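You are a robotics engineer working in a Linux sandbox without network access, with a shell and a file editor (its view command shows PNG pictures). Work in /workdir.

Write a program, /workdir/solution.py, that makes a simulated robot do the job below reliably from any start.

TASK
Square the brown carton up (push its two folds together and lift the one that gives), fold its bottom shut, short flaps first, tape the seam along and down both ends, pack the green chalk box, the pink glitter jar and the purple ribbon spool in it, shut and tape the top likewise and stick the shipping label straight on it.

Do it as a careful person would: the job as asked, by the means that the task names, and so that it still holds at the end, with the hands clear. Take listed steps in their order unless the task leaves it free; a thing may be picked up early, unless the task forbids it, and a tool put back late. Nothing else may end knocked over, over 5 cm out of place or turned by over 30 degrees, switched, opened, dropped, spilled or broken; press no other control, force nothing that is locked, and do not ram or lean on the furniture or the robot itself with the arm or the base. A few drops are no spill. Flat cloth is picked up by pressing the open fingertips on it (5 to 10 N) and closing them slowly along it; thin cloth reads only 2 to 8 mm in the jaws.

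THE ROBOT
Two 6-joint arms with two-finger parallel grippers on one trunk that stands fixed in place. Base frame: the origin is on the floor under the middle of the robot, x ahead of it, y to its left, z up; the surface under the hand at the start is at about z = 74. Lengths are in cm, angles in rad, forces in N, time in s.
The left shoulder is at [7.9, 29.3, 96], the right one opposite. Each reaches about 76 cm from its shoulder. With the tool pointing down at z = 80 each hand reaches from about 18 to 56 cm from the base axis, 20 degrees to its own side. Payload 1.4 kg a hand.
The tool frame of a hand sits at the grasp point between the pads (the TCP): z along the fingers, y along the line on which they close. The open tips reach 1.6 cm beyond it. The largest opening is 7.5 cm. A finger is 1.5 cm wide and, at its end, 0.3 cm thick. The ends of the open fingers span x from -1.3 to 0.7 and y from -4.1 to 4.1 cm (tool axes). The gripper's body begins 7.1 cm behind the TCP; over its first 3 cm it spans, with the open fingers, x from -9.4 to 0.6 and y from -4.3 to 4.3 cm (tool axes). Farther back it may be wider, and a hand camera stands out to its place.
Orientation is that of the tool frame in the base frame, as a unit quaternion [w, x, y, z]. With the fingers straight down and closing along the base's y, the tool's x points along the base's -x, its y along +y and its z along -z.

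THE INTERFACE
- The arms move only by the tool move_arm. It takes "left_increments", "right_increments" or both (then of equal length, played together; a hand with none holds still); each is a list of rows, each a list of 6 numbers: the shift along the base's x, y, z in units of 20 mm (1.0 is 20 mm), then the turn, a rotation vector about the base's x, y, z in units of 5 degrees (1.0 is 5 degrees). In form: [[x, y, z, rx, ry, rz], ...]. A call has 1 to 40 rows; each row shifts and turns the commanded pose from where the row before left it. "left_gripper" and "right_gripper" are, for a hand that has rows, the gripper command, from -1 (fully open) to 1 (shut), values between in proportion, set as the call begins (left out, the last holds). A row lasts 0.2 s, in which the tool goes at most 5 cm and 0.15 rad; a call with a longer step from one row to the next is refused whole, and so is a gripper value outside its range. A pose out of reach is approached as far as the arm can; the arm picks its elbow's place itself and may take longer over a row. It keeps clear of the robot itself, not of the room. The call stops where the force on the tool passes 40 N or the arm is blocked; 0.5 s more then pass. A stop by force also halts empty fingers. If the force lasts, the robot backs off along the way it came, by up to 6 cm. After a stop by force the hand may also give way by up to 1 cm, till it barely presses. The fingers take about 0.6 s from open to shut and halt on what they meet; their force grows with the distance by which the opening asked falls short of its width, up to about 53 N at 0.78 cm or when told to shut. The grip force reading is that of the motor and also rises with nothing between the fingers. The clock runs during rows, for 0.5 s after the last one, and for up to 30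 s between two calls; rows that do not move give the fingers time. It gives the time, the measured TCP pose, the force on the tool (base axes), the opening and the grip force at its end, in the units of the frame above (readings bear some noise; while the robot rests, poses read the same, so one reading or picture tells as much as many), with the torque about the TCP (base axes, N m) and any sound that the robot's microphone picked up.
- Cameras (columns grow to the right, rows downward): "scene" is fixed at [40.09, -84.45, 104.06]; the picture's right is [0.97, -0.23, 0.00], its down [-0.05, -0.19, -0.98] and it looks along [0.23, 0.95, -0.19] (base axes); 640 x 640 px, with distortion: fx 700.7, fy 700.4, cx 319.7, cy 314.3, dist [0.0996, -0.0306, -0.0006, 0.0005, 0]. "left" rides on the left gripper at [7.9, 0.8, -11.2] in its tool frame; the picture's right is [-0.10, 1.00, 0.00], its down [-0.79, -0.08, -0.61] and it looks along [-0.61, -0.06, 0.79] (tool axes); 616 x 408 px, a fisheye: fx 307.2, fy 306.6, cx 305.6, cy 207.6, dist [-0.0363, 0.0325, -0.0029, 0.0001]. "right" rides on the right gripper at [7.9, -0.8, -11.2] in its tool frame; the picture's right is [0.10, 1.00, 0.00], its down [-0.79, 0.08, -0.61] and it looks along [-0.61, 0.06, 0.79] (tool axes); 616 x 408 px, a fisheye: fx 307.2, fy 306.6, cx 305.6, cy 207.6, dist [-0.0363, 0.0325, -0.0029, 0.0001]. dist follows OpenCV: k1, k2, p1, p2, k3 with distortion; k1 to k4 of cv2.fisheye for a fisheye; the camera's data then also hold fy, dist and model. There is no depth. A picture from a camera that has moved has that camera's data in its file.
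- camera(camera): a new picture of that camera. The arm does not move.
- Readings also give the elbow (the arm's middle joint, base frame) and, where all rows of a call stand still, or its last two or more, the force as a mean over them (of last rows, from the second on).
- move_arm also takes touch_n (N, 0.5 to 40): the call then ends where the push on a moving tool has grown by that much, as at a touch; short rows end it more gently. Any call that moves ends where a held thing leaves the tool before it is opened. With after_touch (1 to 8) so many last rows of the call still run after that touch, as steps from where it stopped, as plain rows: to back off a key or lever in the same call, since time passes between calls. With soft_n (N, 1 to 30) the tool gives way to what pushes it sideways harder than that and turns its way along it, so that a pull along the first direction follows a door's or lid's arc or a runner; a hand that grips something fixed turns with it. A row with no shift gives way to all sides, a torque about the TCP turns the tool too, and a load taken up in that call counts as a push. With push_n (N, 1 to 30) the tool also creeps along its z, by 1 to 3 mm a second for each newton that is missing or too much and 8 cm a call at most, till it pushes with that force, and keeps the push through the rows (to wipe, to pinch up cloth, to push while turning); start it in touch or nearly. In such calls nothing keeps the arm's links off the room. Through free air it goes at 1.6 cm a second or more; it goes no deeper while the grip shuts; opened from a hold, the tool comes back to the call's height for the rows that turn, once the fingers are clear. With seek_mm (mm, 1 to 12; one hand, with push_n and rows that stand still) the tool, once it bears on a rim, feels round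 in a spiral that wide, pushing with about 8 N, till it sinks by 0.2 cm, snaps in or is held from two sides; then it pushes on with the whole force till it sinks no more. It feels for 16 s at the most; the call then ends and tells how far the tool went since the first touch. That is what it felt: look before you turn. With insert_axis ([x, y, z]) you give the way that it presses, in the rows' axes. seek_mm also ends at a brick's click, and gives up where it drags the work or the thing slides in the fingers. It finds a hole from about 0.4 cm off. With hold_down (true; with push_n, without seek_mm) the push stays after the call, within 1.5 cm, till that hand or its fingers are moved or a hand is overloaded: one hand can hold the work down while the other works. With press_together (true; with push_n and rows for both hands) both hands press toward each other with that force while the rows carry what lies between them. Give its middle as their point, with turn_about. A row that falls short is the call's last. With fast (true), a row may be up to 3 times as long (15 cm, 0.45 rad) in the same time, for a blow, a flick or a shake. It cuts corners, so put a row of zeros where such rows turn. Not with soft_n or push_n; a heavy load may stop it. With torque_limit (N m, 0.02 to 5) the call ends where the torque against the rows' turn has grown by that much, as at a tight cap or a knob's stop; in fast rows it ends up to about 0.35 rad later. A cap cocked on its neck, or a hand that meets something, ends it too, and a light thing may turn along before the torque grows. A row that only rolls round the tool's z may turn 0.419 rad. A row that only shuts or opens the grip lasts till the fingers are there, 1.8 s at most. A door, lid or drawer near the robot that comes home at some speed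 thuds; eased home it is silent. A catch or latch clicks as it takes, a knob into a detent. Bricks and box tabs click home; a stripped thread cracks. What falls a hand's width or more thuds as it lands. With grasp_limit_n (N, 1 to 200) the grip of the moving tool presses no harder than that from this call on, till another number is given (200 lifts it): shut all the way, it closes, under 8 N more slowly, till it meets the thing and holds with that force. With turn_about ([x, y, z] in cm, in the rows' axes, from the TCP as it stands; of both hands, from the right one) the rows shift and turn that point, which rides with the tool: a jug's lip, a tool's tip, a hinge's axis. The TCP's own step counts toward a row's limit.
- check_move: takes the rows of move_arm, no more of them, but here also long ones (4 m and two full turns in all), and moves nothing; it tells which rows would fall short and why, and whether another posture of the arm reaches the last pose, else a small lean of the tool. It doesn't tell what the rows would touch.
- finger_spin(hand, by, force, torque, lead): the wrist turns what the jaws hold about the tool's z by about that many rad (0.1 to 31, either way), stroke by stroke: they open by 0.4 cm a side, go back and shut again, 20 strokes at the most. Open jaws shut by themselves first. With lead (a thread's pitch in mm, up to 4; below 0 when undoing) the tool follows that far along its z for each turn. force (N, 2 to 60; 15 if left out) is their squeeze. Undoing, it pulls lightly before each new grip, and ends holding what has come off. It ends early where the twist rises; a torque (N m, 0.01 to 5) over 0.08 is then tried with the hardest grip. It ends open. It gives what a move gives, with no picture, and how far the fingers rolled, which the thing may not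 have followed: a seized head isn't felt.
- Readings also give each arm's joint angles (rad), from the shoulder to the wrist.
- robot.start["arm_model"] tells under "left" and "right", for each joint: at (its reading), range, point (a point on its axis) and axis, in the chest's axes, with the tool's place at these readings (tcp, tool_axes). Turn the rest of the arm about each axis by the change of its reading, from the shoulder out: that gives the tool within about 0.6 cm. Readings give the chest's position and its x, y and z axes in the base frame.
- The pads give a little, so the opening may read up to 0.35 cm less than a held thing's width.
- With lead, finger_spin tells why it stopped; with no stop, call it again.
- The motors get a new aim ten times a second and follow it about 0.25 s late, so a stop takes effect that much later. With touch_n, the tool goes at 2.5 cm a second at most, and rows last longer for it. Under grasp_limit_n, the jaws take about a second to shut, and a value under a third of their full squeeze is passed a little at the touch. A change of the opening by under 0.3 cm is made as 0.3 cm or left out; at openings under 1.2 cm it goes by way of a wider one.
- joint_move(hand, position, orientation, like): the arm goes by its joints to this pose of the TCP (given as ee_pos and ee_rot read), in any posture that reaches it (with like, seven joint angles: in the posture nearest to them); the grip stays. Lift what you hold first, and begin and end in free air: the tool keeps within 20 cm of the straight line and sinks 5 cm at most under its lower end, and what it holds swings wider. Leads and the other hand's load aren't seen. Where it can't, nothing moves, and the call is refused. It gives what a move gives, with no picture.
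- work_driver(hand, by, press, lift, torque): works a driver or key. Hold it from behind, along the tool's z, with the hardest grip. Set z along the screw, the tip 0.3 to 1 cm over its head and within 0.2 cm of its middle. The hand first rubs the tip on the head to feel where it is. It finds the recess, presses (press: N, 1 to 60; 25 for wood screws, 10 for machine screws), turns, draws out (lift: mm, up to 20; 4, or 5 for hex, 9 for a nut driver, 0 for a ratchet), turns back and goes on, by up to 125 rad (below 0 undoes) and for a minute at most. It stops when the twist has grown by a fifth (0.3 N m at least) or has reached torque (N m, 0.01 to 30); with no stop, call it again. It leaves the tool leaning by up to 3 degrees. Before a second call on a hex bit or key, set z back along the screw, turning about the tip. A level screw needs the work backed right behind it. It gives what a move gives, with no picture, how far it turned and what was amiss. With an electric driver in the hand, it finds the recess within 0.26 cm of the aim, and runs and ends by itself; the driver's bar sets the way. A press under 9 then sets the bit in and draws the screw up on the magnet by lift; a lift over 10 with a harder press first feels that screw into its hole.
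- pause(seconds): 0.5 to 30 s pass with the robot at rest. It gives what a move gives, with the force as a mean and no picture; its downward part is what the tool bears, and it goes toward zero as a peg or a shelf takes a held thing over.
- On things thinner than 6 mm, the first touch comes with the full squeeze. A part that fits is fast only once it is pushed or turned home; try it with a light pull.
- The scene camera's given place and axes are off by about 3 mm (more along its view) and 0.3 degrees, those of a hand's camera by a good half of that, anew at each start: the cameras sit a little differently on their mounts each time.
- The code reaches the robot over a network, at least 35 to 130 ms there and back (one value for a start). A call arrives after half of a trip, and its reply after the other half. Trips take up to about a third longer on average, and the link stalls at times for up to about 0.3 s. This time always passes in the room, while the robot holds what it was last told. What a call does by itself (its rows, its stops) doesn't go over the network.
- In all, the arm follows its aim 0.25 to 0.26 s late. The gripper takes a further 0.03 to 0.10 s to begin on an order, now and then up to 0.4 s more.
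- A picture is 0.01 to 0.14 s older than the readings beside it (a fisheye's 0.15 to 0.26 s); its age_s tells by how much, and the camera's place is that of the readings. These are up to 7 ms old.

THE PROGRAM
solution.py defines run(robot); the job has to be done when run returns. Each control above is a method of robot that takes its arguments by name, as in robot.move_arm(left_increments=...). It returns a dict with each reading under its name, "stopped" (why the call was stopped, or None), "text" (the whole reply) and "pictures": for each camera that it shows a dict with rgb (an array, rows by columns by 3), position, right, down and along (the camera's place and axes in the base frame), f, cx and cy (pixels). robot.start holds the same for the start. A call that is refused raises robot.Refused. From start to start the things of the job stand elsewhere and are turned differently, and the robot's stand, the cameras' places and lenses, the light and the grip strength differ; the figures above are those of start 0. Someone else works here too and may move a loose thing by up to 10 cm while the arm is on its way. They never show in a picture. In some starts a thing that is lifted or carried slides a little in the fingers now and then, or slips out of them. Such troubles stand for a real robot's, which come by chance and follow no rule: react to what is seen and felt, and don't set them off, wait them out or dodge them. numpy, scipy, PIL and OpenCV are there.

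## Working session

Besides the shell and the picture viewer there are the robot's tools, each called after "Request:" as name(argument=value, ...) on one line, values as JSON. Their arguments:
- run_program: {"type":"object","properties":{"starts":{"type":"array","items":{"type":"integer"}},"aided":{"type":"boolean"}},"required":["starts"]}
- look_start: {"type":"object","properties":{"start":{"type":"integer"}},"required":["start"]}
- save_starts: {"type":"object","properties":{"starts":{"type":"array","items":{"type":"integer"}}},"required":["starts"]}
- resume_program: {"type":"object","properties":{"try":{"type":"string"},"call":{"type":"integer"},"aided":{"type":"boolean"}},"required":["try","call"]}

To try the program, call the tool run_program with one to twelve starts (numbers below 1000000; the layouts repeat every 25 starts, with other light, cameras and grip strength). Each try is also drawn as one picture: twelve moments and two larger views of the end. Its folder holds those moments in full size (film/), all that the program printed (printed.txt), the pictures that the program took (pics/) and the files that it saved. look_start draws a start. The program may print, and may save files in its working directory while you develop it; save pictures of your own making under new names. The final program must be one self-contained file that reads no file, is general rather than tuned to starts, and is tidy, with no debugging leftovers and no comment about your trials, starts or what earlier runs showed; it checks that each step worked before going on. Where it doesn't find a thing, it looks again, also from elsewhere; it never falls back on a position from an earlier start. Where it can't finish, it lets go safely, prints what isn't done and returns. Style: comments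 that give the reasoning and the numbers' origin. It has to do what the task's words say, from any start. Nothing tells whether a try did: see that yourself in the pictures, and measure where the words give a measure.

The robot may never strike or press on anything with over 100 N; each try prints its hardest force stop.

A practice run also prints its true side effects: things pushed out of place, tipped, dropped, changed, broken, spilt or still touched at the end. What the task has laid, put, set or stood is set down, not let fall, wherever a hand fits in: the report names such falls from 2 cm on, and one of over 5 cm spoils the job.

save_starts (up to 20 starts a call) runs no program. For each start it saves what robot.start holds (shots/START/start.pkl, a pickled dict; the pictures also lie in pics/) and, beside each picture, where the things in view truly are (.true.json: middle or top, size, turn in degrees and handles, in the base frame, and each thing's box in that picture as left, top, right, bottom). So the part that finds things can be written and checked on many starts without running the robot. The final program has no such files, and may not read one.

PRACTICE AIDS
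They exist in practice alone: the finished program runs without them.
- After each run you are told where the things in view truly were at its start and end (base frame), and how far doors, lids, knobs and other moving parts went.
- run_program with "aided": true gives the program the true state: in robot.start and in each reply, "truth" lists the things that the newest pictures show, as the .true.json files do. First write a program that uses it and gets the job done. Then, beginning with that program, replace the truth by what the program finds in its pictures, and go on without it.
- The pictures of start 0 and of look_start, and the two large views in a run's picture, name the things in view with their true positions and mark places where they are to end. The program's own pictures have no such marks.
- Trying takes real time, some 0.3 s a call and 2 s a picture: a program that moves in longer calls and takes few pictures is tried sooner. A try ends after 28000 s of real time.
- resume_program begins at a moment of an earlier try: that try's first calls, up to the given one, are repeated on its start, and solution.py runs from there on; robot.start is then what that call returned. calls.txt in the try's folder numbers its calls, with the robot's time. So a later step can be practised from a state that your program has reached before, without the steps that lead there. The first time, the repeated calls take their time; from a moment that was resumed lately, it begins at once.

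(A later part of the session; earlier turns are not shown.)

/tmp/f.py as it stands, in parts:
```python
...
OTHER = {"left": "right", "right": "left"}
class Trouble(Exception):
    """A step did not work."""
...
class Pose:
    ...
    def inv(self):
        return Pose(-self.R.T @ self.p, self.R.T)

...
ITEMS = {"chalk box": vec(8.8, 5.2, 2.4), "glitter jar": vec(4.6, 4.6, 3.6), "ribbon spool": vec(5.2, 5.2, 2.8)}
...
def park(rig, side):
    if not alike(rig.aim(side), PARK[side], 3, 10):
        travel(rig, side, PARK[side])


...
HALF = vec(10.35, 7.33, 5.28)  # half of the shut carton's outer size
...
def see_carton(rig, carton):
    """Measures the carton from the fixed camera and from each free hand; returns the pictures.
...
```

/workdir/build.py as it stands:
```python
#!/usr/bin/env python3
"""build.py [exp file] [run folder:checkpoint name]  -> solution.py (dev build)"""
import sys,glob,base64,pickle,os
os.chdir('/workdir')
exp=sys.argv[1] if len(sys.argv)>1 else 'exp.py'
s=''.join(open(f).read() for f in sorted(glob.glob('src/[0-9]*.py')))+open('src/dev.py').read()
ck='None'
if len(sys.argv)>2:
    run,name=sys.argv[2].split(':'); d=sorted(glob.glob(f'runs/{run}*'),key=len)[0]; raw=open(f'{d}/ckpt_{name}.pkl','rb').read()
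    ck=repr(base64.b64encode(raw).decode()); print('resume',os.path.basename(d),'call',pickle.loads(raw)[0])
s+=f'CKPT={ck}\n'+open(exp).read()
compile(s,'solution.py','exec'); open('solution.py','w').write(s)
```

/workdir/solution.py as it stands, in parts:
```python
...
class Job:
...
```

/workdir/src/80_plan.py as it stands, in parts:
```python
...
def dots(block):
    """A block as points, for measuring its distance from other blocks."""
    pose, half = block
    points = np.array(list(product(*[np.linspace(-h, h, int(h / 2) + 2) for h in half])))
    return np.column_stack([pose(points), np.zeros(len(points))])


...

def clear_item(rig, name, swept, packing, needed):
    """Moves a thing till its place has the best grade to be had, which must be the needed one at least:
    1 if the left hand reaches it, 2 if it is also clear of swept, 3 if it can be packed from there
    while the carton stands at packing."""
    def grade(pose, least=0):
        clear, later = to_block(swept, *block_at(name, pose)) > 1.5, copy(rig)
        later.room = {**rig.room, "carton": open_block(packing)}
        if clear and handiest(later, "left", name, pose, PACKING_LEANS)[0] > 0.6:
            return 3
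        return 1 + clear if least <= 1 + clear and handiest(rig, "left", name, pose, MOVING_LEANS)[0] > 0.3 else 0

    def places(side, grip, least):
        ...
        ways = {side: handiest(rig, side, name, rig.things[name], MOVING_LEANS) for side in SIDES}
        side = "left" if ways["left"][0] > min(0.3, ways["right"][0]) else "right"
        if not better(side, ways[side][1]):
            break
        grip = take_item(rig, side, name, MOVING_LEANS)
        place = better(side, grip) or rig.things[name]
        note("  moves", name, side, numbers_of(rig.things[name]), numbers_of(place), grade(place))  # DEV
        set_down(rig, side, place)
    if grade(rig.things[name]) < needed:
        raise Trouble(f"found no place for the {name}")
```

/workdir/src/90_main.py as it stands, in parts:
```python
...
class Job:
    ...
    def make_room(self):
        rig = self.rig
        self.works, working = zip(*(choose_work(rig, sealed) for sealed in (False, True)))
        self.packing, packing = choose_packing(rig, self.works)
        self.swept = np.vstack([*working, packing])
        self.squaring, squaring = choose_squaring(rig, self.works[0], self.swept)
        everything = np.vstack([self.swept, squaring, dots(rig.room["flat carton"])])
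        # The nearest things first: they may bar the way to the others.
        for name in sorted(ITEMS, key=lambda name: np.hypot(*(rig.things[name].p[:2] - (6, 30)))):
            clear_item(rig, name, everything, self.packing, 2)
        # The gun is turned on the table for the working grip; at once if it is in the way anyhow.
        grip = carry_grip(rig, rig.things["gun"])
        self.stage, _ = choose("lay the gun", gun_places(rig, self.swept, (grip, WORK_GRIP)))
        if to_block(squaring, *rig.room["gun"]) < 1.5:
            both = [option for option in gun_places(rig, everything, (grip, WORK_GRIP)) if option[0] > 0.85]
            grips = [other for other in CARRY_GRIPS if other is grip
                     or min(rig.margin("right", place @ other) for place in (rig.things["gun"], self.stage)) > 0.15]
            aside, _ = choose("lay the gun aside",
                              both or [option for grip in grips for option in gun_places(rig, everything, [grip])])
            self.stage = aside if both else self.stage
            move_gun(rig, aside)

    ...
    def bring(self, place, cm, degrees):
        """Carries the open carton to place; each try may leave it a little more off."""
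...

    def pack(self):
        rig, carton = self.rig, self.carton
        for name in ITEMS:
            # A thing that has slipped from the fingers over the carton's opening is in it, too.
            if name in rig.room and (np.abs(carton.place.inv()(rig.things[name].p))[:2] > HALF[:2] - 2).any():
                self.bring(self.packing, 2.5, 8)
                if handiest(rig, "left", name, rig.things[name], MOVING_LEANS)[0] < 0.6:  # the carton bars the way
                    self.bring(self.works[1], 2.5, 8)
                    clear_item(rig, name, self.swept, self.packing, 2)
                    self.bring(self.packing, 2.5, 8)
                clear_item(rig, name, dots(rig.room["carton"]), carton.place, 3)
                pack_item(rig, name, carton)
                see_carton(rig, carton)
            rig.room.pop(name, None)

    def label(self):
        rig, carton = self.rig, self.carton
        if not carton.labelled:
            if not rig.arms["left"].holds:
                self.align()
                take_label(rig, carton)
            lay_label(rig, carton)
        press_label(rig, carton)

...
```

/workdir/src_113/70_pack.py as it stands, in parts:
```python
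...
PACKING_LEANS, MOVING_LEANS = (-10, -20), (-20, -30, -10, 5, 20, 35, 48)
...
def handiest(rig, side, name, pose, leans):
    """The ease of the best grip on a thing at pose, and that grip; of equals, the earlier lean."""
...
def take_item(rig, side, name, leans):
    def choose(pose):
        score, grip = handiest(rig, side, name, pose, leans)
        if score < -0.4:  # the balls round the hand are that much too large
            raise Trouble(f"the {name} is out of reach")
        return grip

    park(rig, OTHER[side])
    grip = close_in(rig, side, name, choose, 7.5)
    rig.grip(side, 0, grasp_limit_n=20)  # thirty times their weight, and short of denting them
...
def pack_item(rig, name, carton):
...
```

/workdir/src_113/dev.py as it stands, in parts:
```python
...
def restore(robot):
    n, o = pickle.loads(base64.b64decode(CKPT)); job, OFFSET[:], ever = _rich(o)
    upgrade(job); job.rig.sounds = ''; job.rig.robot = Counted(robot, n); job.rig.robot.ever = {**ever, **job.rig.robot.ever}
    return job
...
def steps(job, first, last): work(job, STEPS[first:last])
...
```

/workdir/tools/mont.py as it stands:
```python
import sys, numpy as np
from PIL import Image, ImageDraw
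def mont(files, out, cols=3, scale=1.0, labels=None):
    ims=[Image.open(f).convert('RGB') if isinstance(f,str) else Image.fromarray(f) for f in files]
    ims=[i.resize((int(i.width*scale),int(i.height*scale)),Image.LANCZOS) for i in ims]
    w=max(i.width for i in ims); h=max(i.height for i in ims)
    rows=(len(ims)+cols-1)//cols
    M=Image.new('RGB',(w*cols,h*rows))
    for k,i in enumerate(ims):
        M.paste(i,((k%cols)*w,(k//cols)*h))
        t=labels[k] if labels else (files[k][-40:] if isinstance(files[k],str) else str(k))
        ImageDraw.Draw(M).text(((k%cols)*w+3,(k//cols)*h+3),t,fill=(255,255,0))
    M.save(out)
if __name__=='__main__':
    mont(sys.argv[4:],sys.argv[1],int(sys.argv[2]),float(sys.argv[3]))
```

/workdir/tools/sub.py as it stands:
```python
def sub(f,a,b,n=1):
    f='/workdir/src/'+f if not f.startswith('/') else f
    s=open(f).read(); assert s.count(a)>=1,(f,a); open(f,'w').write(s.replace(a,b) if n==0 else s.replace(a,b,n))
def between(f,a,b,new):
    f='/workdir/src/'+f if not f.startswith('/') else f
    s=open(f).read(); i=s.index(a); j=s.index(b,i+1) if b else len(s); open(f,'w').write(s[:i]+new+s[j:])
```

```bash
cd /workdir; sed -n '/===== 7/,/===== 8/p' runs/127_start167/log.txt | cut -c1-260 | head -40; head -30 runs/127_start167/log.txt | cut -c1-160; grep -E "^ *39[0-5]" runs/127_start167/calls.txt | cut -c1-300; ls runs/127_start167/pics | grep -E "^3(8[5-9]|9)"
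```

```text
===== 7 pack it
  confirm [-0.  -0.   1.4] 0.98 0.98
  #350 SEE 35.3 -6.0 49.6 S sh -0 (0 0 0 0) q 0.92 | err 0.2 0.2 -0.1 -1 wall 89.5 B 90,-,90,90 T 0,0,1,1
  hover 353 chalk box [0.2 0.1 1. ] 0.86
      err 0.2 -0.3 yaw 0.2
  hover 358 chalk box [ 0.1  0.  -0.1] 0.9
      err 0.1 -0.3 yaw 0.1
#359 chalk box l tip 31.8 26.0 74.7 lag -0.2 -0.1 -0.1 (0 0 -1) F (-1 0 2) g 5.17
    chalk box in box 22.8 21.2 1.2 tilt 0 in hand -2.6 0.2 0.6
#367 in l tip 30.2 -11.7 77.5 lag -0.1 0.4 -0.2 (1 0 0) F (0 0 0) g 5.17
  #367  box 35.3 -5.8 79.2 yaw 49 z (0 0 10) wall 89.5 B 90,-,90,90 T 0,0,1,1
    chalk box in box -5.2 0.1 3.8 tilt 5 in hand -2.7 0.1 0.8
    chalk box in box -5.2 0.0 1.9 tilt 0 in hand -6.1 1.8 18.7
  #374 SEE 35.3 -5.9 49.5 S sh -3 (0 0 0 0) q 0.90 | err 0.1 0.1 -0.1 -1 wall 89.5 B 90,90,90,- T 0,0,1,1
  hover 377 glitter jar [ 3.2 -4.9  0. ] 0.43
      err 0.2 0.3 
  sees glitter jar [52.1 19.1  0. ] 0.47 2
  hover 383 glitter jar [4.1 0.1 0. ] 0.31
      err 2.4 2.5 
  sees glitter jar [52.  19.1  0. ] 0.43 2
  hover 389 glitter jar [ 4.3 -0.   0. ] 0.3
      err 2.4 2.7 
  ERR 392 left [-0.024, 0.141, 0.058, 0.026] settle
  ERR 393 left [-0.028, 0.162, 0.073, 0.052] settle
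  STOP 394 stopped in row 4 (left hand): the arm was blocked (hand on something outside); the commanded pose is now the measured one
TROUBLE stopped in row 4 (left hand): the arm was blocked (hand on something outside); the commanded pose is now the measured one ['pack_item:take_item(rig, "left", name, PACKING_LEA', 'take_item:grip = close_in(rig, side, name, choose,', 'close_in:rig.go(side
  catch up 399 left False [-0.6 -0.3 -1.6] [-0.3 -2.6 -1.3]
  #405 SEE 35.3 -5.9 49.1 S sh 0 (0 0 0 0) q 0.93 | err 0.1 0.1 -0.1 -0 wall 89.5 B 90,90,-,90 T 0,0,1,1
  hover 408 glitter jar [-0.4  0.2  0. ] 0.5
      err 0.8 -0.1 
  hover 413 glitter jar None 0.0
  sees glitter jar [51.9 19.1  0. ] 0.48 2
  hover 420 glitter jar [-0.3  0.1  0. ] 0.49
      err 0.8 -0.1 
  hover 426 glitter jar None 0.0
#427 glitter jar l tip 52.2 19.4 75.5 lag -0.0 0.3 -0.2 (0 0 0) F (-1 0 2) g 4.52
    glitter jar in box 30.4 3.5 1.8 tilt 0 in hand -0.6 0.1 1.6
  moves glitter jar left [51.7 19.2  0. ] [32. 26.  0.] 3
  hover 438 glitter jar [ 0.9 -0.4  0. ] 0.55
      err -0.5 0.1 
  sees flat carton [ 46.5 -14.9  12.6] 0.9 3
  scenes [np.float64(0.81), np.float64(1.0)]
calibration 19 [181] 0.49 [ 47.4 -13.7  11.4]
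  sees leaflet [ 75.3 -15.5   0.5] 0.64 21
  sees feeder [58.  18.6  1.2] 0.7 21
  sees gun [ 67.2 -51.8   9.4] 0.73 21
  sees chalk box [ 33.9  25.3 -21.7] 0.7 21
  sees ribbon spool [45.7  7.5  0. ] 0.76 21
  sees glitter jar [49.2 23.8  0. ] 0.38 21
  sees glitter jar [49.1 23.7  0. ] 0.55 2
offset [-0.4  0.8  0. ]
CKPT 1 46 95.0
===== 1 make room
  place to fold and tape [ 46.5 -13.  137. ] 1.2
  place to fold and tape [ 50.  -14.5 137. ] 1.2
  place to pack [36. -6. 50.] 1.14
  stand 41 90 left [135, 1]
  place to square the carton [ 42. -16.  92.] 0.63
  CPU 46 26.55 MB 443
  hover 48 ribbon spool [ 0.1 -0.1  0. ] 0.65
      err -0.1 0.1 
  hover 54 ribbon spool [ 0.1 -0.1  0. ] 0.6
      err -0.1 0.3 
#55 ribbon spool l tip 46.0 7.5 75.2 lag -0.0 0.0 0.0 (0 0 0) F (-1 1 3) g 4.98
    ribbon spool in box 2.4 0.7 -16.2 tilt 0 in hand -0.1 -0.3 1.3
  moves ribbon spool left [45.8  7.4  0. ] [32. 36. 40.] 3
  place to lay the gun [ 64.5 -50.8  36. ] 1.11
  place to lay the gun aside [ 56. -69.  12.] 1.1
  sees gun [ 67.  -51.7   9.5] 0.72 2
  hover 68 gun [0.3 0.5 1.8] 0.81
390 823.7 s move_arm
391 824.7 s move_arm
392 825.7 s move_arm
393 826.7 s move_arm
394 828.0 s move_arm
395 829.0 s move_arm
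385_left.json
385_left.png
390_left.json
390_left.png
394_scene.json
394_scene.png
```

```bash
cd /workdir; grep -n "def close_in" -A45 src/28_look.py; grep -n "def settle" -A32 src/10_arm.py
```

```text
120:def close_in(rig, side, name, choose, gap, hover=6.0):
121-    """Takes the open fingers down round a thing, in the grip (in its frame) that choose(its pose)
122-    gives, and returns that grip. Someone may move it meanwhile, so the hand looks from above and once
123-    more when it is down; it does without that only if a search has just found the thing unmoved."""
124-    def tool(up):
125-        return eased(rig, side, rig.things[name] @ grip + up * Z)
126-
127-    unmoved = False
128-    for _ in range(6):
129-        grip = choose(rig.things[name])
130-        travel(rig, side, tool(hover), gap=gap, rest=2)
131-        now = spotted(rig, side, name)
132-        if now or unmoved:
133-            put(rig, name, now or rig.things[name])
134-            rig.go(side, tool(2.5))
135-            rig.settle(side)
136-            rig.go(side, tool(0), speed=0.6, rest=2)
137-            if rig.lag(side)[2] < 0.7 and (spotted(rig, side, name) or unmoved):
138-                return grip
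139-            rise(rig, side, hover, speed=1.2)
140-        before = rig.things[name]
141-        unmoved = alike(find(rig, name, side), before, 1.5, 6)
142-    raise Trouble(f"the {name} does not stay in its place")
263:    def settle(self, *sides, within=0.12, point=TIP, tries=3):
264-        """In free air: trims the joint commands till the tools are where they are meant to be."""
265-        for _ in range(tries):
266-            told = {}
267-            for side in sides:
268-                if np.linalg.norm(self.lag(side, point)) > within:
269-                    arm = self.arms[side]
270-                    q = arm.joints(arm.aim)[0]
271-                    miss = q - arm.read
272-                    way = np.where(np.abs(miss) > 0.0015, np.sign(miss), arm.way)
273-                    # A joint that must go on is told to go farther; one that must turn back
274-                    # has its friction fed the other way, and keeps half of what it overshot.
275-                    arm.trim += np.where(np.abs(miss) > 0.0015, np.where(way * arm.way > 0, 1.0, 0.3), 0) * miss
276-                    arm.way = way
277-                    told[side] = [forward(side, np.clip(arm.command(q, arm.push), LOW + 0.015, HIGH - 0.015))] * 2
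278-            if not told:
279-                break
280-            self.send(told)
281-
282-    def look(self, name):
283-        """A picture, with a hand camera's place made good by the arm's calibration."""
284-        picture = self.robot.camera(camera=name)["pictures"][name]
285-        view = View(picture, self.arms.get(name), self.reading(name) if name in SIDES else None)
286-        if name not in SIDES:
287-            view.pose = view.pose @ self.scene_error
288-        for side, arm in self.arms.items():
289-            hand = placed(self.where(side), hand_balls(self.gap(side)))
290-            links, count = arm_balls(side, arm.read, np.zeros((0, 4))), len(FINGER_BALLS)
291-            view.hide([hand[:count], hand[count:2 * count], hand[2 * count:2 * count + 9]])
292-            view.hide([np.array([(6, 30 * SIDES[side], z, 5.5) for z in (90, 98)])])  # its turret
293-            if arm.holds and arm.holds[0] != "label":
294-                view.hide([placed(self.where(side), arm.held)])
295-            if side != name:
```

```bash
cd /workdir; ls runs/127_start167/pics | grep png | awk -F_ '$1>=375 && $1<=430' | tr '\n' ' '; rm -f view/a.png; cd runs/127_start167/pics; python3 /workdir/tools/mont.py /workdir/view/a.png 3 0.8 $(ls | grep left.png | awk -F_ '$1>=376 && $1<=430' | head -9); sed -n 1,119p /workdir/src/28_look.py
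```

```text
379_left.png 381_right.png 382_scene.png 385_left.png 390_left.png 394_scene.png 403_left.png 405_right.png 406_scene.png 409_left.png 411_left.png 413_left.png 415_left.png 417_left.png 419_left.png 421_left.png 

# ---------------------------------------------------------------- looking for things

PARK = {side: Pose((27, 52 * g, 99), rot(Y, -20) @ DOWN) for side, g in SIDES.items()}
# Till the table has been seen, the arms stay 10 cm above it and short of its far side.
UNKNOWN = {"unseen": (Pose((60, 0, TABLE)), vec(40, 99, 8)), "far side": (Pose((83, 0, TABLE)), vec(20, 99, 28))}
GAZE = unit((-0.34, 0, 0.94))  # a line of sight (tool axes) that passes clear over the fingers


def vantages(rig, side, target, distances, tilts, through=()):
    """Joint angles, line of sight and tool pose of the ways in which a hand's camera can look at
    target from those distances and angles to the vertical, unhindered but by the blocks in through."""
    blocks = [block for name, block in rig.room.items() if name not in through]
    clear, found = clearances(rig, side), []
    for distance, tilt, bearing in product(distances, tilts, range(0, 360, 30)):
        ray = rot(Z, bearing) @ vec(sind(tilt), 0, -cosd(tilt))
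        sight = np.array([(*target - back * ray, 1.0) for back in np.arange(3, distance, 1.5)])
        if all(to_block(sight, *block) > 0 for block in blocks):
            for roll in range(0, 360, 30):
                pose = tip_at(target - distance * ray, rot(ray, roll) @ axes(ray, x=X) @ axes(GAZE, x=X).T, CAMERA)
                q, margin = inverse(side, pose)
                if margin > 0.17 and clear(q).min() > 2:
                    found.append((q, ray, pose))
    return found


def look_from(rig, side, pose):
    travel(rig, side, pose, rest=2)
    rig.arms[side].outlook = rig.aim(side)
    return rig.look(side)


def outlooks(rig, side, target, distances=(24, 32, 42), tilts=(10, 30, 50), through=()):
    """Pictures of target, one after the other, each from the handiest place not yet tried."""
    options = vantages(rig, side, target, distances, tilts, through)
    while options:
        _, ray, pose = min(options, key=lambda option: np.abs(option[0] - rig.arms[side].read).sum())
        options = [option for option in options if option[1] @ ray < cosd(25)]
        with suppress(NoWay):
            yield look_from(rig, side, pose)


def block_at(name, pose):
    return pose @ BLOCKS[name][0], BLOCKS[name][1]


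def plain(name, pose):
    """Round things have no heading."""
    return pose if name in SHAPES else Pose(pose.p)


def parts_of(name):
    return (name, "label") if name == "feeder" else (name,)


def put(rig, name, pose):
    rig.things[name] = pose = plain(name, pose)
    rig.room.update({part: block_at(part, pose) for part in parts_of(name)})


def recognise(rig, views, name, area=EVERYWHERE):
    """Notes a thing's place if the views show it. A true fit agrees in 60 to 80 % of the pixels
    or of the rim (print and glare take the rest), a chance one in under 35 %. A doubtful find
    from afar is looked at from near by."""
    taken = [block for other, block in rig.room.items() if other not in (name, *UNKNOWN)]
    pose, quality = search(views, name, area, taken)
    note("  sees", name, pose and numbers_of(pose), quality, len(views))  # DEV
    if quality <= 0.4:
        doubtful = area is EVERYWHERE and quality > 0.25
        return doubtful and look_near(rig, name, "left" if pose.p[1] > -15 else "right", pose)
    if name in ("flat carton", "chalk box") and name in rig.things and pose.R[:, 0] @ rig.things[name].R[:, 0] < 0:
        pose = pose @ Pose(R=rot(Z, 180))  # their outlines look the same from both ends
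    put(rig, name, pose)
    return True


def look_near(rig, name, side, pose):
    middle, views = pose(CLUES[name][1] if name in CLUES else 2 * Z), []
    for view in islice(outlooks(rig, side, middle, through=(*parts_of(name), *UNKNOWN)), 4):
        views.append(view)
        if len(views) > 1 and recognise(rig, views, name, (middle[:2] - 16, middle[:2] + 16)):
            return True
    return False


def find(rig, name, side):
    """Looks for a thing round its last place, then all over the table."""
    if name not in rig.things or not look_near(rig, name, side, rig.things[name]):
        views = []
        for side, g in SIDES.items():
            park(rig, OTHER[side])
            for x, y in product((40, 60), (5, 30, 55)):
                views += islice(outlooks(rig, side, vec(x, g * y - 15, TABLE + 3), through=UNKNOWN), 1)
        if not recognise(rig, views, name):
            raise Trouble(f"the {name} is not to be found")
    return rig.things[name]


def park(rig, side):
    if not alike(rig.aim(side), PARK[side], 3, 10):
        travel(rig, side, PARK[side])


def spotted(rig, side, name):
    """A thing's exact place, if the hand's camera shows it about where it is on record."""
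    before, view = rig.things[name], rig.look(side)
    if name in SHAPES:
        now, quality = refine([view], name, [before])
    else:
        now, quality = search([view], name, (before.p[:2] - 5, before.p[:2] + 5))
    note("  hover", rig.robot.n, name, now and numbers_of(before.inv() @ now), quality); showerr(rig, name, now)  # DEV
    if quality < 0.35 or not alike(now, before, 1.5, 8):
        return None
    # The flatter the line of sight, the less it tells of a small thing's distance.
    ray = unit(before.p - view.pose.p) * (1, 1, 0) * (name in ITEMS)
    return now + (before.p - now.p) @ ray * ray
```

View /workdir/view/a.png

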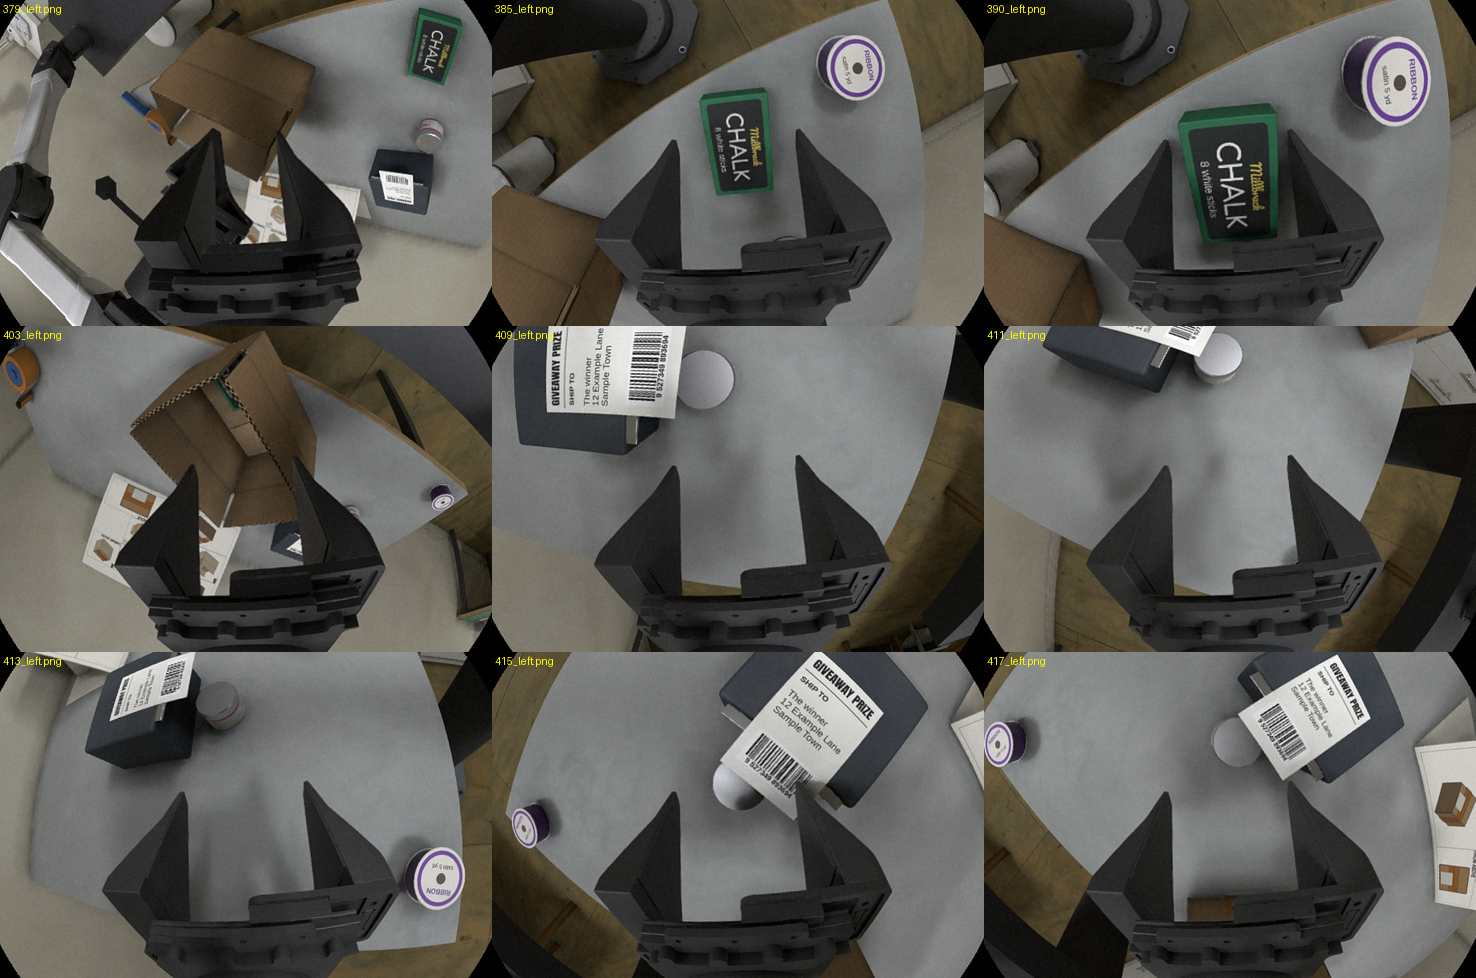

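```bash
cd /workdir; cat > /tmp/e.py <<'E'
exec(open('/workdir/tools/sub.py').read())
between('90_main.py','    def pack(self):','    def label(self):','''    def pack(self):
        rig, carton = self.rig, self.carton
        for name in ITEMS:  # one that has slipped from the fingers over the carton's opening is in it
            if name in rig.room and (np.abs(carton.place.inv()(rig.things[name].p))[:2] < HALF[:2] - 2).all():
                del rig.room[name]
        while names := [name for name in ITEMS if name in rig.room]:
            self.bring(self.packing, 2.5, 8)
            # Those that are easy to take go first: that leaves room to move the others.
            name = max(names, key=lambda one: min(0.6, handiest(rig, "left", one, rig.things[one], PACKING_LEANS)[0]))
            if handiest(rig, "left", name, rig.things[name], MOVING_LEANS)[0] < 0.6:  # the carton bars the way
                self.bring(self.works[1], 2.5, 8)
                clear_item(rig, name, self.swept, self.packing)
                self.bring(self.packing, 2.5, 8)
            clear_item(rig, name, dots(rig.room["carton"]), carton.place)
            pack_item(rig, name, carton)
            see_carton(rig, carton)

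''')
sub('90_main.py','clear_item(rig, name, everything, self.packing, 2)','clear_item(rig, name, everything, self.packing)')
sub('80_plan.py','''def clear_item(rig, name, swept, packing, needed):
    """Moves a thing till its place has the best grade to be had, which must be the needed one at least:
    1 if the left hand reaches it, 2 if it is also clear of swept, 3 if it can be packed from there
    while the carton stands at packing."""''','''def clear_item(rig, name, swept, packing):
    """Moves a thing till its place has the best grade to be had, and 2 at least: 1 if the left hand
    reaches it, 2 if it is also clear of swept, 3 if it is easy to pack from there while the carton
    stands at packing."""''')
sub('80_plan.py','if grade(rig.things[name]) < needed:','if grade(rig.things[name]) < 2:')
sub('70_pack.py','''        if score < -0.4:  # the balls round the hand are that much too large
            raise Trouble(f"the {name} is out of reach")
        return grip

    park(rig, OTHER[side])
''','''        if score < least:
            raise Trouble(f"the {name} is out of reach")
        return grip

    # The balls round the hand are 0.4 cm too large. If the thing is moved to a tighter spot, it takes a new plan.
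    least = np.clip(handiest(rig, side, name, rig.things[name], leans)[0] - 0.7, -0.4, 0.3)
    park(rig, OTHER[side])
''')
E
python3 /tmp/e.py; cat tools/sub.py; sed -n '/    def pack/,/    def label/p' src/90_main.py; grep -h "scenes\|calibration" runs/127_*/log.txt; grep -n "wall" runs/127_start200/log.txt | head -20 | cut -c1-150
```

```text
def sub(f,a,b,n=1):
    f='/workdir/src/'+f if not f.startswith('/') else f
    s=open(f).read(); assert s.count(a)>=1,(f,a); open(f,'w').write(s.replace(a,b) if n==0 else s.replace(a,b,n))
def between(f,a,b,new):
    f='/workdir/src/'+f if not f.startswith('/') else f
    s=open(f).read(); i=s.index(a); j=s.index(b,i+1) if b else len(s); open(f,'w').write(s[:i]+new+s[j:])
    def pack(self):
        rig, carton = self.rig, self.carton
        for name in ITEMS:  # one that has slipped from the fingers over the carton's opening is in it
            if name in rig.room and (np.abs(carton.place.inv()(rig.things[name].p))[:2] < HALF[:2] - 2).all():
                del rig.room[name]
        while names := [name for name in ITEMS if name in rig.room]:
            self.bring(self.packing, 2.5, 8)
            # Those that are easy to take go first: that leaves room to move the others.
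            name = max(names, key=lambda one: min(0.6, handiest(rig, "left", one, rig.things[one], PACKING_LEANS)[0]))
            if handiest(rig, "left", name, rig.things[name], MOVING_LEANS)[0] < 0.6:  # the carton bars the way
                self.bring(self.works[1], 2.5, 8)
                clear_item(rig, name, self.swept, self.packing)
                self.bring(self.packing, 2.5, 8)
            clear_item(rig, name, dots(rig.room["carton"]), carton.place)
            pack_item(rig, name, carton)
            see_carton(rig, carton)

    def label(self):
  scenes [np.float64(0.99)]
calibration 18 [192] 0.52 [ 45.2 -19.7 123.8]
  scenes [np.float64(1.0)]
calibration 20 [196, 196, 196] 0.41 [ 48.4 -35.5  74.7]
  scenes [np.float64(1.0)]
calibration 21 [196, 196, 197] 0.38 [ 54.6 -21.1 155.6]
  scenes [np.float64(0.81), np.float64(1.0)]
calibration 19 [181] 0.49 [ 47.4 -13.7  11.4]
  scenes [np.float64(0.46), np.float64(0.76), np.float64(0.97), np.float64(1.0)]
calibration 19 [180] 0.44 [ 36.6 -13.   94. ]
  scenes [np.float64(0.84), np.float64(1.0)]
calibration 19 [190] 0.43 [48.9 -9.3  2.7]
  scenes [np.float64(0.28), np.float64(0.28), np.float64(0.28), np.float64(0.28), np.float64(0.28), np.float64(0.28), np.float64(0.29), np.float64(0.29), np.float64(1.0)]
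calibration 19 [187] 0.41 [49.  -9.2  2.8]
  scenes [np.float64(1.0)]
calibration 20 [172, 174, 173] 0.4 [ 48.  -35.9  74. ]
73:      wall 7.4 B 0,0,0,0 T 0,-,0,0
76:      wall 18.6 B 0,0,0,0 T 0,-,0,0
79:      wall 36.7 B 0,0,0,0 T 0,-,0,0
82:      wall 56.3 B 0,0,0,0 T 0,-,0,0
85:      wall 91.8 B 0,0,0,0 T 0,-,0,0
88:      wall 98.5 B 0,0,0,0 T 0,-,1,0
91:      wall 111.8 B 0,0,0,0 T 0,-,1,0
94:      wall 132.8 B 0,0,0,0 T 0,-,1,0
97:      wall 93.5 B 0,0,0,0 T 0,-,1,0
98:  #190 SEE 46.5 -14.8 81.0 L sh -2 (0 0 5 0) q 0.97 | err -0.1 0.1 0.1 -2 wall 92.4 B 0,0,0,0 T 0,0,-,0
104:  #205 SEE 44.6 -13.5 134.7 S sh 1 (0 0 0 -5) q 0.97 | err 0.1 -0.0 0.0 0 wall 85.9 B 0,0,0,-3 T 0,0,1,2
107:  #218 SEE 46.3 -13.8 136.6 S sh 2 (0 0 5 -5) q 0.96 | err 0.4 -0.1 0.0 -1 wall 85.7 B 0,0,1,-3 T 0,-,1,1
111:  #226 9 behind ['0.4 0.0', '0.3 -0.2'] X ['0.0 0.0', '0.0 -0.2']  l(6 r5.0 y0.1) r(9 r5.1 y0.2) box 46.1 -13.5 86.1 yaw 136 z (0 0 -10) wall 85.8
112:  #227 17 behind ['0.4 0.1', '0.3 0.1'] X ['0.0 0.2', '0.0 -0.1']  l(13 r5.0 y0.1) r(14 r5.1 y0.2) box 46.0 -13.6 86.1 yaw 136 z (0 0 -10) wall 85
113:  #228 26 behind ['0.7 -0.0', '0.2 0.0'] X ['0.2 0.1', '0.0 -0.1']  l(23 r4.7 y0.1) r(24 r5.2 y0.2) box 46.0 -13.6 86.1 yaw 136 z (0 0 -10) wall 8
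114:  #229 35 behind ['0.7 -0.1', '0.2 0.1'] X ['0.4 -0.0', '0.0 -0.0']  l(34 r4.8 y0.2) r(32 r5.2 y0.2) box 46.0 -13.6 86.1 yaw 136 z (0 0 -10) wall 
115:  #230 45 behind ['0.6 -0.2', '0.2 0.3'] X ['0.6 -0.2', '0.0 0.3']  l(44 r4.8 y0.2) r(39 r5.2 y0.2) box 46.0 -13.6 86.1 yaw 136 z (0 0 -10) wall 8
116:  #231 58 behind ['0.6 -0.1', '0.3 -0.2'] X ['0.6 -0.3', '0.0 0.1']  l(56 r4.8 y0.2) r(58 r5.1 y0.2) box 46.1 -13.7 86.1 yaw 136 z (0 0 -10) wall 
117:  #232 75 behind ['0.2 0.4', '0.4 -0.2'] X ['0.2 0.2', '0.0 -0.1']  l(68 r5.3 y0.1) r(74 r5.0 y0.2) box 46.4 -13.9 86.1 yaw 136 z (0 0 -10) wall 8
118:  #233 105 behind ['0.0 -0.4', '0.6 -0.2'] X ['0.0 -0.3', '0.1 -0.4']  l(107 r5.4 y-0.2) r(105 r4.8 y0.3) box 46.5 -13.9 86.1 yaw 136 z (0 0 -10) 
```

```bash
cd /workdir; cat > exp.py <<'E'
def experiment(robot):
    job=restore(robot); steps(job,7,9)
E
./build.py exp.py 127_start211:7; sed -n '/^def steps/,/^def [a-z_]*(/p' src/dev.py | head -30
```

```text
resume 127_start211 call 339
def steps(job, first, last): work(job, STEPS[first:last])
def run(robot):
```

Request:
resume_program(try="127_start211", call=339, aided=true)

```text
start 211: the program ran to its end; ended at 1093 s after 182 calls; force stops 0; side effects: none; picture: runs/128_start211/film.png
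truly, at the start (base frame, cm): brown carton middle [51.3, -29.6, 74.2], turned -106.0 degrees; green chalk box middle [47.2, 1.6, 75.2], turned 97.0 degrees; brown carton inside top [47.0, -28.4, 81.3], turned -106.0 degrees; pink glitter jar middle [37.7, -6.1, 75.8], turned -144.0 degrees; purple ribbon spool middle [56.2, 16.0, 75.4], turned -109.0 degrees; shipping label middle [63.7, -2.5, 81.5], turned -122.0 degrees; brown carton left bottom flap middle [44.2, -24.4, 74.8], turned to 0.0 degrees (shut 90.0, open 0.0); brown carton front bottom flap middle [43.0, -27.2, 74.2], turned to 0.0 degrees (shut 90.0, open 0.0); brown carton back bottom flap middle [39.1, -40.6, 75.1], turned to 0.0 degrees (shut 90.0, open 0.0); brown carton left wall middle [52.2, -26.7, 74.8], turned to 2.0 degrees (shut 90.0, open 0.0); brown carton right bottom flap middle [38.7, -43.6, 74.4], turned to -0.0 degrees (shut 90.0, open 0.0); brown carton back wall middle [47.4, -43.0, 75.1], turned to 178.0 degrees (shut 90.0, open 0.0); brown carton left top flap middle [60.1, -29.0, 74.8], turned to 0.0 degrees (shut 90.0, open 0.0); brown carton front top flap middle [59.6, -32.0, 74.2], turned to 0.0 degrees (shut 90.0, open 0.0); brown carton back top flap middle [55.7, -45.4, 75.1], turned to 0.0 degrees (shut 90.0, open 0.0); label feeder middle [66.5, -4.3, 77.7], turned -122.0 degrees
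truly, at the end (base frame, cm): brown carton middle [56.1, -13.1, 79.2], turned -46.0 degrees; green chalk box middle [54.9, -22.0, 77.5], turned 134.0 degrees; pink glitter jar middle [51.8, -16.2, 76.1], turned -135.0 degrees; shipping label middle [63.7, -2.5, 81.5], turned -122.0 degrees; brown carton back top flap middle [47.5, -21.6, 87.0], turned to 40.7 degrees (shut 90.0, open 0.0); brown carton left top flap middle [46.4, -13.4, 84.0], turned to 88.1 degrees (shut 90.0, open 0.0); brown carton left wall middle [43.9, -10.8, 79.2], turned to 89.2 degrees (shut 90.0, open 0.0); brown carton back wall middle [45.9, -23.2, 79.2], turned to 90.8 degrees (shut 90.0, open 0.0); brown carton right top flap middle [55.5, -23.0, 84.1], turned to 86.6 degrees (shut 90.0, open 0.0); brown carton front top flap middle [54.4, -14.7, 87.0], turned to 40.4 degrees (shut 90.0, open 0.0); brown carton right wall middle [58.0, -25.5, 79.2], turned to 89.2 degrees (shut 90.0, open 0.0); brown carton back bottom flap middle [48.4, -20.7, 74.2], turned to 90.0 degrees (shut 90.0, open 0.0); brown carton right bottom flap middle [55.5, -23.0, 74.5], turned to 89.7 degrees (shut 90.0, open 0.0); brown carton front bottom flap middle [53.5, -15.6, 74.2], turned to 90.0 degrees (shut 90.0, open 0.0); label feeder middle [66.5, -4.3, 77.7], turned -122.0 degrees; blue tape gun middle [45.2, -70.5, 76.9], turned 11.0 degrees
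truly, parts that move: brown carton left bottom flap turns from 90 (shut) to 0 (open) degrees: 0 at the start, 0 to 147.2 on the way, 89.7 at the end; brown carton front bottom flap turns from 90 (shut) to 0 (open) degrees: 0 at the start, -1.6 to 90.3 on the way, 90 at the end; brown carton back bottom flap turns from 90 (shut) to 0 (open) degrees: 0 at the start, -19.5 to 90.3 on the way, 90 at the end; brown carton left wall turns from 90 (shut) to 0 (open) degrees: 2 at the start, 2 to 135 on the way, 89.2 at the end; brown carton right bottom flap turns from 90 (shut) to 0 (open) degrees: -0 at the start, -0 to 144 on the way, 89.7 at the end; brown carton back wall turns from 90 (shut) to 0 (open) degrees: 178 at the start, 45 to 178 on the way, 90.8 at the end; brown carton left top flap turns from 90 (shut) to 0 (open) degrees: 0 at the start, 0 to 146.6 on the way, 88.1 at the end; brown carton front top flap turns from 90 (shut) to 0 (open) degrees: 0 at the start, -0.4 to 75.6 on the way, 40.4 at the end
The carton is packed, taped and labelled.
```

```bash
cd /workdir; grep -E "in box|moves|STOP|TROUBLE|ERR|=====" runs/128_start211/log.txt | cut -c1-200; rm -f view/a.png; ls runs/128_start211/pics | tail -50 | tr '\n' ' '
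```

```text
    glitter jar in box 20.4 12.6 1.8 tilt 0 in hand -1.2 0.6 1.4
    glitter jar in box 1.3 -1.6 4.4 tilt 8 in hand -0.8 -0.0 1.5
    glitter jar in box 0.8 -2.1 2.2 tilt 0 in hand -5.1 -2.8 19.1
    ribbon spool in box 23.2 -4.6 1.4 tilt 0 in hand -0.5 0.0 1.3
    ribbon spool in box 7.4 0.8 4.5 tilt 3 in hand -0.0 0.2 1.5
    ribbon spool in box 7.3 1.0 2.1 tilt 0 in hand -1.7 -0.9 19.4
    chalk box in box 18.7 2.7 1.2 tilt 0 in hand -2.5 -0.2 0.3
    chalk box in box -5.2 0.1 4.5 tilt 11 in hand -2.6 0.3 0.5
    chalk box in box -5.5 -0.1 3.6 tilt 23 in hand -5.4 1.7 17.0
===== 8 fold its top
===== 9 tape its top
467_left.json 467_left.png 471_scene.json 471_scene.png 480_left.json 480_left.png 482_right.json 482_right.png 483_scene.json 483_scene.png 486_scene.json 486_scene.png 493_left.json 493_left.png 495_right.json 495_right.png 496_scene.json 496_scene.png 499_scene.json 499_scene.png 506_left.json 506_left.png 508_right.json 508_right.png 509_scene.json 509_scene.png 514_scene.json 514_scene.png 530_left.json 530_left.png 532_right.json 532_right.png 533_scene.json 533_scene.png 536_scene.json 536_scene.png 546_left.json 546_left.png 548_right.json 548_right.png 549_scene.json 549_scene.png 552_scene.json 552_scene.png 562_left.json 562_left.png 564_right.json 564_right.png 565_scene.json 565_scene.png 
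```

```bash
cd /workdir; cat > /tmp/e.py <<'E'
exec(open('/workdir/tools/sub.py').read())
between('90_main.py','    def pack(self):','    def label(self):','''    def at_hand(self, name):
        """Gets the carton and a thing to where that can be packed; tells whether the hand has room for it."""
        rig = self.rig
        self.bring(self.packing, 2.5, 8)
        if handiest(rig, "left", name, rig.things[name], MOVING_LEANS)[0] < 0.6:  # the carton bars the way
            self.bring(self.works[1], 2.5, 8)
            clear_item(rig, name, self.swept, self.packing)
            self.bring(self.packing, 2.5, 8)
        clear_item(rig, name, dots(rig.room["carton"]), self.carton.place)
        return handiest(rig, "left", name, rig.things[name], PACKING_LEANS)[0] > 0

    def pack(self):
        rig, carton = self.rig, self.carton
        for name in ITEMS:  # one that has slipped from the fingers over the carton's opening is in it
            if name in rig.room and (np.abs(carton.place.inv()(rig.things[name].p))[:2] < HALF[:2] - 2).all():
                del rig.room[name]
        while names := [name for name in ITEMS if name in rig.room]:
            # One that is hemmed in waits till the others have left room.
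            pack_item(rig, next(filter(self.at_hand, names), names[0]), carton)
            see_carton(rig, carton)

''')
sub('90_main.py','''            clear_item(rig, name, everything, self.packing)
''','''            if clear_item(rig, name, everything, self.packing) < 2:
                raise Trouble(f"found no place for the {name}")
''')
sub('80_plan.py','''    """Moves a thing till its place has the best grade to be had, and 2 at least: 1 if the left hand''','''    """Moves a thing till its place has the best grade to be had, and returns that: 1 if the left hand''')
sub('80_plan.py','''    if grade(rig.things[name]) < 2:
        raise Trouble(f"found no place for the {name}")''','''    return grade(rig.things[name])''')
E
python3 /tmp/e.py; ./build.py exp.py 127_start211:7
```

```text
resume 127_start211 call 339
```

Request:
resume_program(try="127_start211", call=339, aided=true)

```text
start 211: the program ran to its end; ended at 1080 s after 178 calls; force stops 0; side effects: none; picture: runs/129_start211/film.png
truly, at the start (base frame, cm): brown carton middle [51.3, -29.6, 74.2], turned -106.0 degrees; green chalk box middle [47.2, 1.6, 75.2], turned 97.0 degrees; brown carton inside top [47.0, -28.4, 81.3], turned -106.0 degrees; pink glitter jar middle [37.7, -6.1, 75.8], turned -144.0 degrees; purple ribbon spool middle [56.2, 16.0, 75.4], turned -109.0 degrees; shipping label middle [63.7, -2.5, 81.5], turned -122.0 degrees; brown carton left bottom flap middle [44.2, -24.4, 74.8], turned to 0.0 degrees (shut 90.0, open 0.0); brown carton front bottom flap middle [43.0, -27.2, 74.2], turned to 0.0 degrees (shut 90.0, open 0.0); brown carton back bottom flap middle [39.1, -40.6, 75.1], turned to 0.0 degrees (shut 90.0, open 0.0);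 brown carton left wall middle [52.2, -26.7, 74.8], turned to 2.0 degrees (shut 90.0, open 0.0); brown carton right bottom flap middle [38.7, -43.6, 74.4], turned to -0.0 degrees (shut 90.0, open 0.0); brown carton back wall middle [47.4, -43.0, 75.1], turned to 178.0 degrees (shut 90.0, open 0.0); brown carton left top flap middle [60.1, -29.0, 74.8], turned to 0.0 degrees (shut 90.0, open 0.0); brown carton front top flap middle [59.6, -32.0, 74.2], turned to 0.0 degrees (shut 90.0, open 0.0); brown carton back top flap middle [55.7, -45.4, 75.1], turned to 0.0 degrees (shut 90.0, open 0.0); label feeder middle [66.5, -4.3, 77.7], turned -122.0 degrees
truly, at the end (base frame, cm): brown carton middle [55.8, -13.2, 79.2], turned -45.0 degrees; green chalk box middle [54.2, -21.1, 75.9], turned 137.0 degrees; brown carton inside top [50.7, -18.2, 74.8], turned -45.0 degrees; pink glitter jar middle [50.6, -15.3, 76.4], turned -145.0 degrees; shipping label middle [63.7, -2.5, 81.5], turned -122.0 degrees; brown carton back top flap middle [47.4, -21.8, 87.0], turned to 41.2 degrees (shut 90.0, open 0.0); brown carton left top flap middle [46.2, -13.5, 84.0], turned to 88.6 degrees (shut 90.0, open 0.0); brown carton left wall middle [43.6, -11.1, 79.2], turned to 88.7 degrees (shut 90.0, open 0.0); brown carton back wall middle [45.7, -23.4, 79.2], turned to 91.3 degrees (shut 90.0, open 0.0); brown carton right top flap middle [55.4, -23.1, 84.1], turned to 87.1 degrees (shut 90.0, open 0.0); brown carton front top flap middle [54.1, -14.8, 87.0], turned to 41.2 degrees (shut 90.0, open 0.0); brown carton right wall middle [57.9, -25.6, 79.2], turned to 88.7 degrees (shut 90.0, open 0.0); brown carton right bottom flap middle [55.4, -23.1, 74.5], turned to 89.7 degrees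 (shut 90.0, open 0.0); brown carton front bottom flap middle [53.2, -15.7, 74.2], turned to 90.0 degrees (shut 90.0, open 0.0); label feeder middle [66.5, -4.3, 77.7], turned -122.0 degrees; blue tape gun middle [45.2, -70.5, 76.9], turned 11.0 degrees
truly, parts that move: brown carton left bottom flap turns from 90 (shut) to 0 (open) degrees: 0 at the start, 0 to 89.9 on the way, 89.7 at the end; brown carton front bottom flap turns from 90 (shut) to 0 (open) degrees: 0 at the start, 0 to 90.2 on the way, 90 at the end; brown carton back bottom flap turns from 90 (shut) to 0 (open) degrees: 0 at the start, 0 to 90 on the way, 90 at the end; brown carton left wall turns from 90 (shut) to 0 (open) degrees: 2 at the start, 2 to 88.8 on the way, 88.7 at the end; brown carton right bottom flap turns from 90 (shut) to 0 (open) degrees: -0 at the start, -0 to 89.9 on the way, 89.7 at the end; brown carton back wall turns from 90 (shut) to 0 (open) degrees: 178 at the start, 91.2 to 178 on the way, 91.3 at the end; brown carton left top flap turns from 90 (shut) to 0 (open) degrees: 0 at the start, 0 to 147.5 on the way, 88.6 at the end; brown carton front top flap turns from 90 (shut) to 0 (open) degrees: 0 at the start, -0.6 to 75.8 on the way, 41.2 at the end
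The carton is packed, taped and labelled.
```

```bash
cd /workdir; grep -E "in box|moves|STOP|TROUBLE|ERR|=====|SEE|confirm" runs/129_start211/log.txt | cut -c1-200
```

```text
  confirm [ 0.  -0.2 -0.1] 0.94 0.93
  #352 SEE 42.2 -8.2 91.7 S sh 1 (0 0 0 0) q 0.94 | err 0.1 0.1 -0.1 -1 wall 88.8 B 90,-,90,90 T 0,0,1,0
  confirm [-0.1  0.2 -0.3] 0.94 0.93
  #365 SEE 39.8 -1.7 59.0 S sh -3 (0 0 0 0) q 0.92 | err -0.0 0.2 -0.0 1 wall 88.8 B 90,-,90,90 T 0,0,1,1
    chalk box in box 18.7 3.2 1.1 tilt 0 in hand -2.8 -0.1 -0.0
  confirm [0.  0.1 0.6] 0.8 0.79
    chalk box in box -4.7 -0.3 4.8 tilt 11 in hand -2.9 0.3 0.3
    chalk box in box -4.4 -0.4 1.9 tilt 0 in hand -6.7 1.9 19.0
  #388 SEE 39.7 -1.8 59.1 S sh -3 (0 0 0 0) q 0.88 | err 0.1 0.1 -0.0 1 wall 88.8 B -,90,90,90 T 0,0,1,1
    glitter jar in box 20.5 12.8 1.7 tilt 0 in hand -0.5 0.6 1.6
    glitter jar in box 2.2 -1.7 4.4 tilt 7 in hand -0.1 -0.1 1.7
    glitter jar in box 2.2 -2.0 2.5 tilt 4 in hand -3.7 -2.7 19.1
  #413 SEE 39.6 -1.8 59.5 S sh -1 (0 0 0 0) q 0.84 | err 0.1 0.0 -0.0 1 wall 88.8 B 90,90,-,90 T 0,0,1,1
    ribbon spool in box 23.3 -4.1 1.4 tilt 0 in hand 0.0 0.3 1.0
  confirm [0.1 0.2 0.7] 0.68 0.67
    ribbon spool in box 7.4 0.9 4.6 tilt 4 in hand 0.1 0.1 1.2
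    ribbon spool in box 7.2 1.0 2.2 tilt 0 in hand -2.0 -0.5 18.9
  #436 SEE 39.7 -1.7 59.2 S sh -1 (0 0 0 0) q 0.82 | err 0.1 0.0 -0.0 1 wall 88.8 B -,90,90,90 T 0,0,1,1
===== 8 fold its top
  confirm [0.1 0.1 1.2] 0.72 0.7
  #449 SEE 45.9 -10.8 105.7 S sh -3 (0 0 0 0) q 0.88 | err 0.1 0.0 -0.0 1 wall 88.8 B 90,90,-,90 T 0,0,1,0
  #462 SEE 49.9 -17.9 137.1 S sh -1 (0 0 0 0) q 0.86 | err 0.2 0.0 -0.0 0 wall 88.8 B 90,-,90,90 T 0,0,1,0
  confirm [-0.1 -0.  -0.7] 0.72 0.71
  #485 SEE 49.4 -17.9 137.3 S sh -3 (90 90 0 0) q 0.91 | err 0.0 0.1 -0.1 1 wall 88.7 B -,90,90,90 T 89,86,1,-2
  confirm [-0.1 -0.1  0.5] 0.89 0.88
  #501 SEE 49.3 -17.9 135.1 S sh -2 (90 90 0 40) q 0.91 | err 0.1 0.1 -0.1 1 wall 88.7 B -,90,90,90 T 89,86,41,-1
  confirm [-0.1 -0.   1.2] 0.88 0.88
  #517 SEE 49.6 -17.8 134.7 S sh -1 (90 90 40 40) q 0.91 | err 0.0 0.1 -0.1 -0 wall 88.7 B -,90,90,- T 89,87,41,41
===== 9 tape its top
```

```bash
cd /workdir; ./final.py; wc -l solution.py; grep -c "DEV\|truth\|pickle" solution.py; cp solution.py final_130.py
```

```text
undefined set()
unused set()
attrs never read set()
2784 lines; 0 over 120
2784 solution.py
0
```

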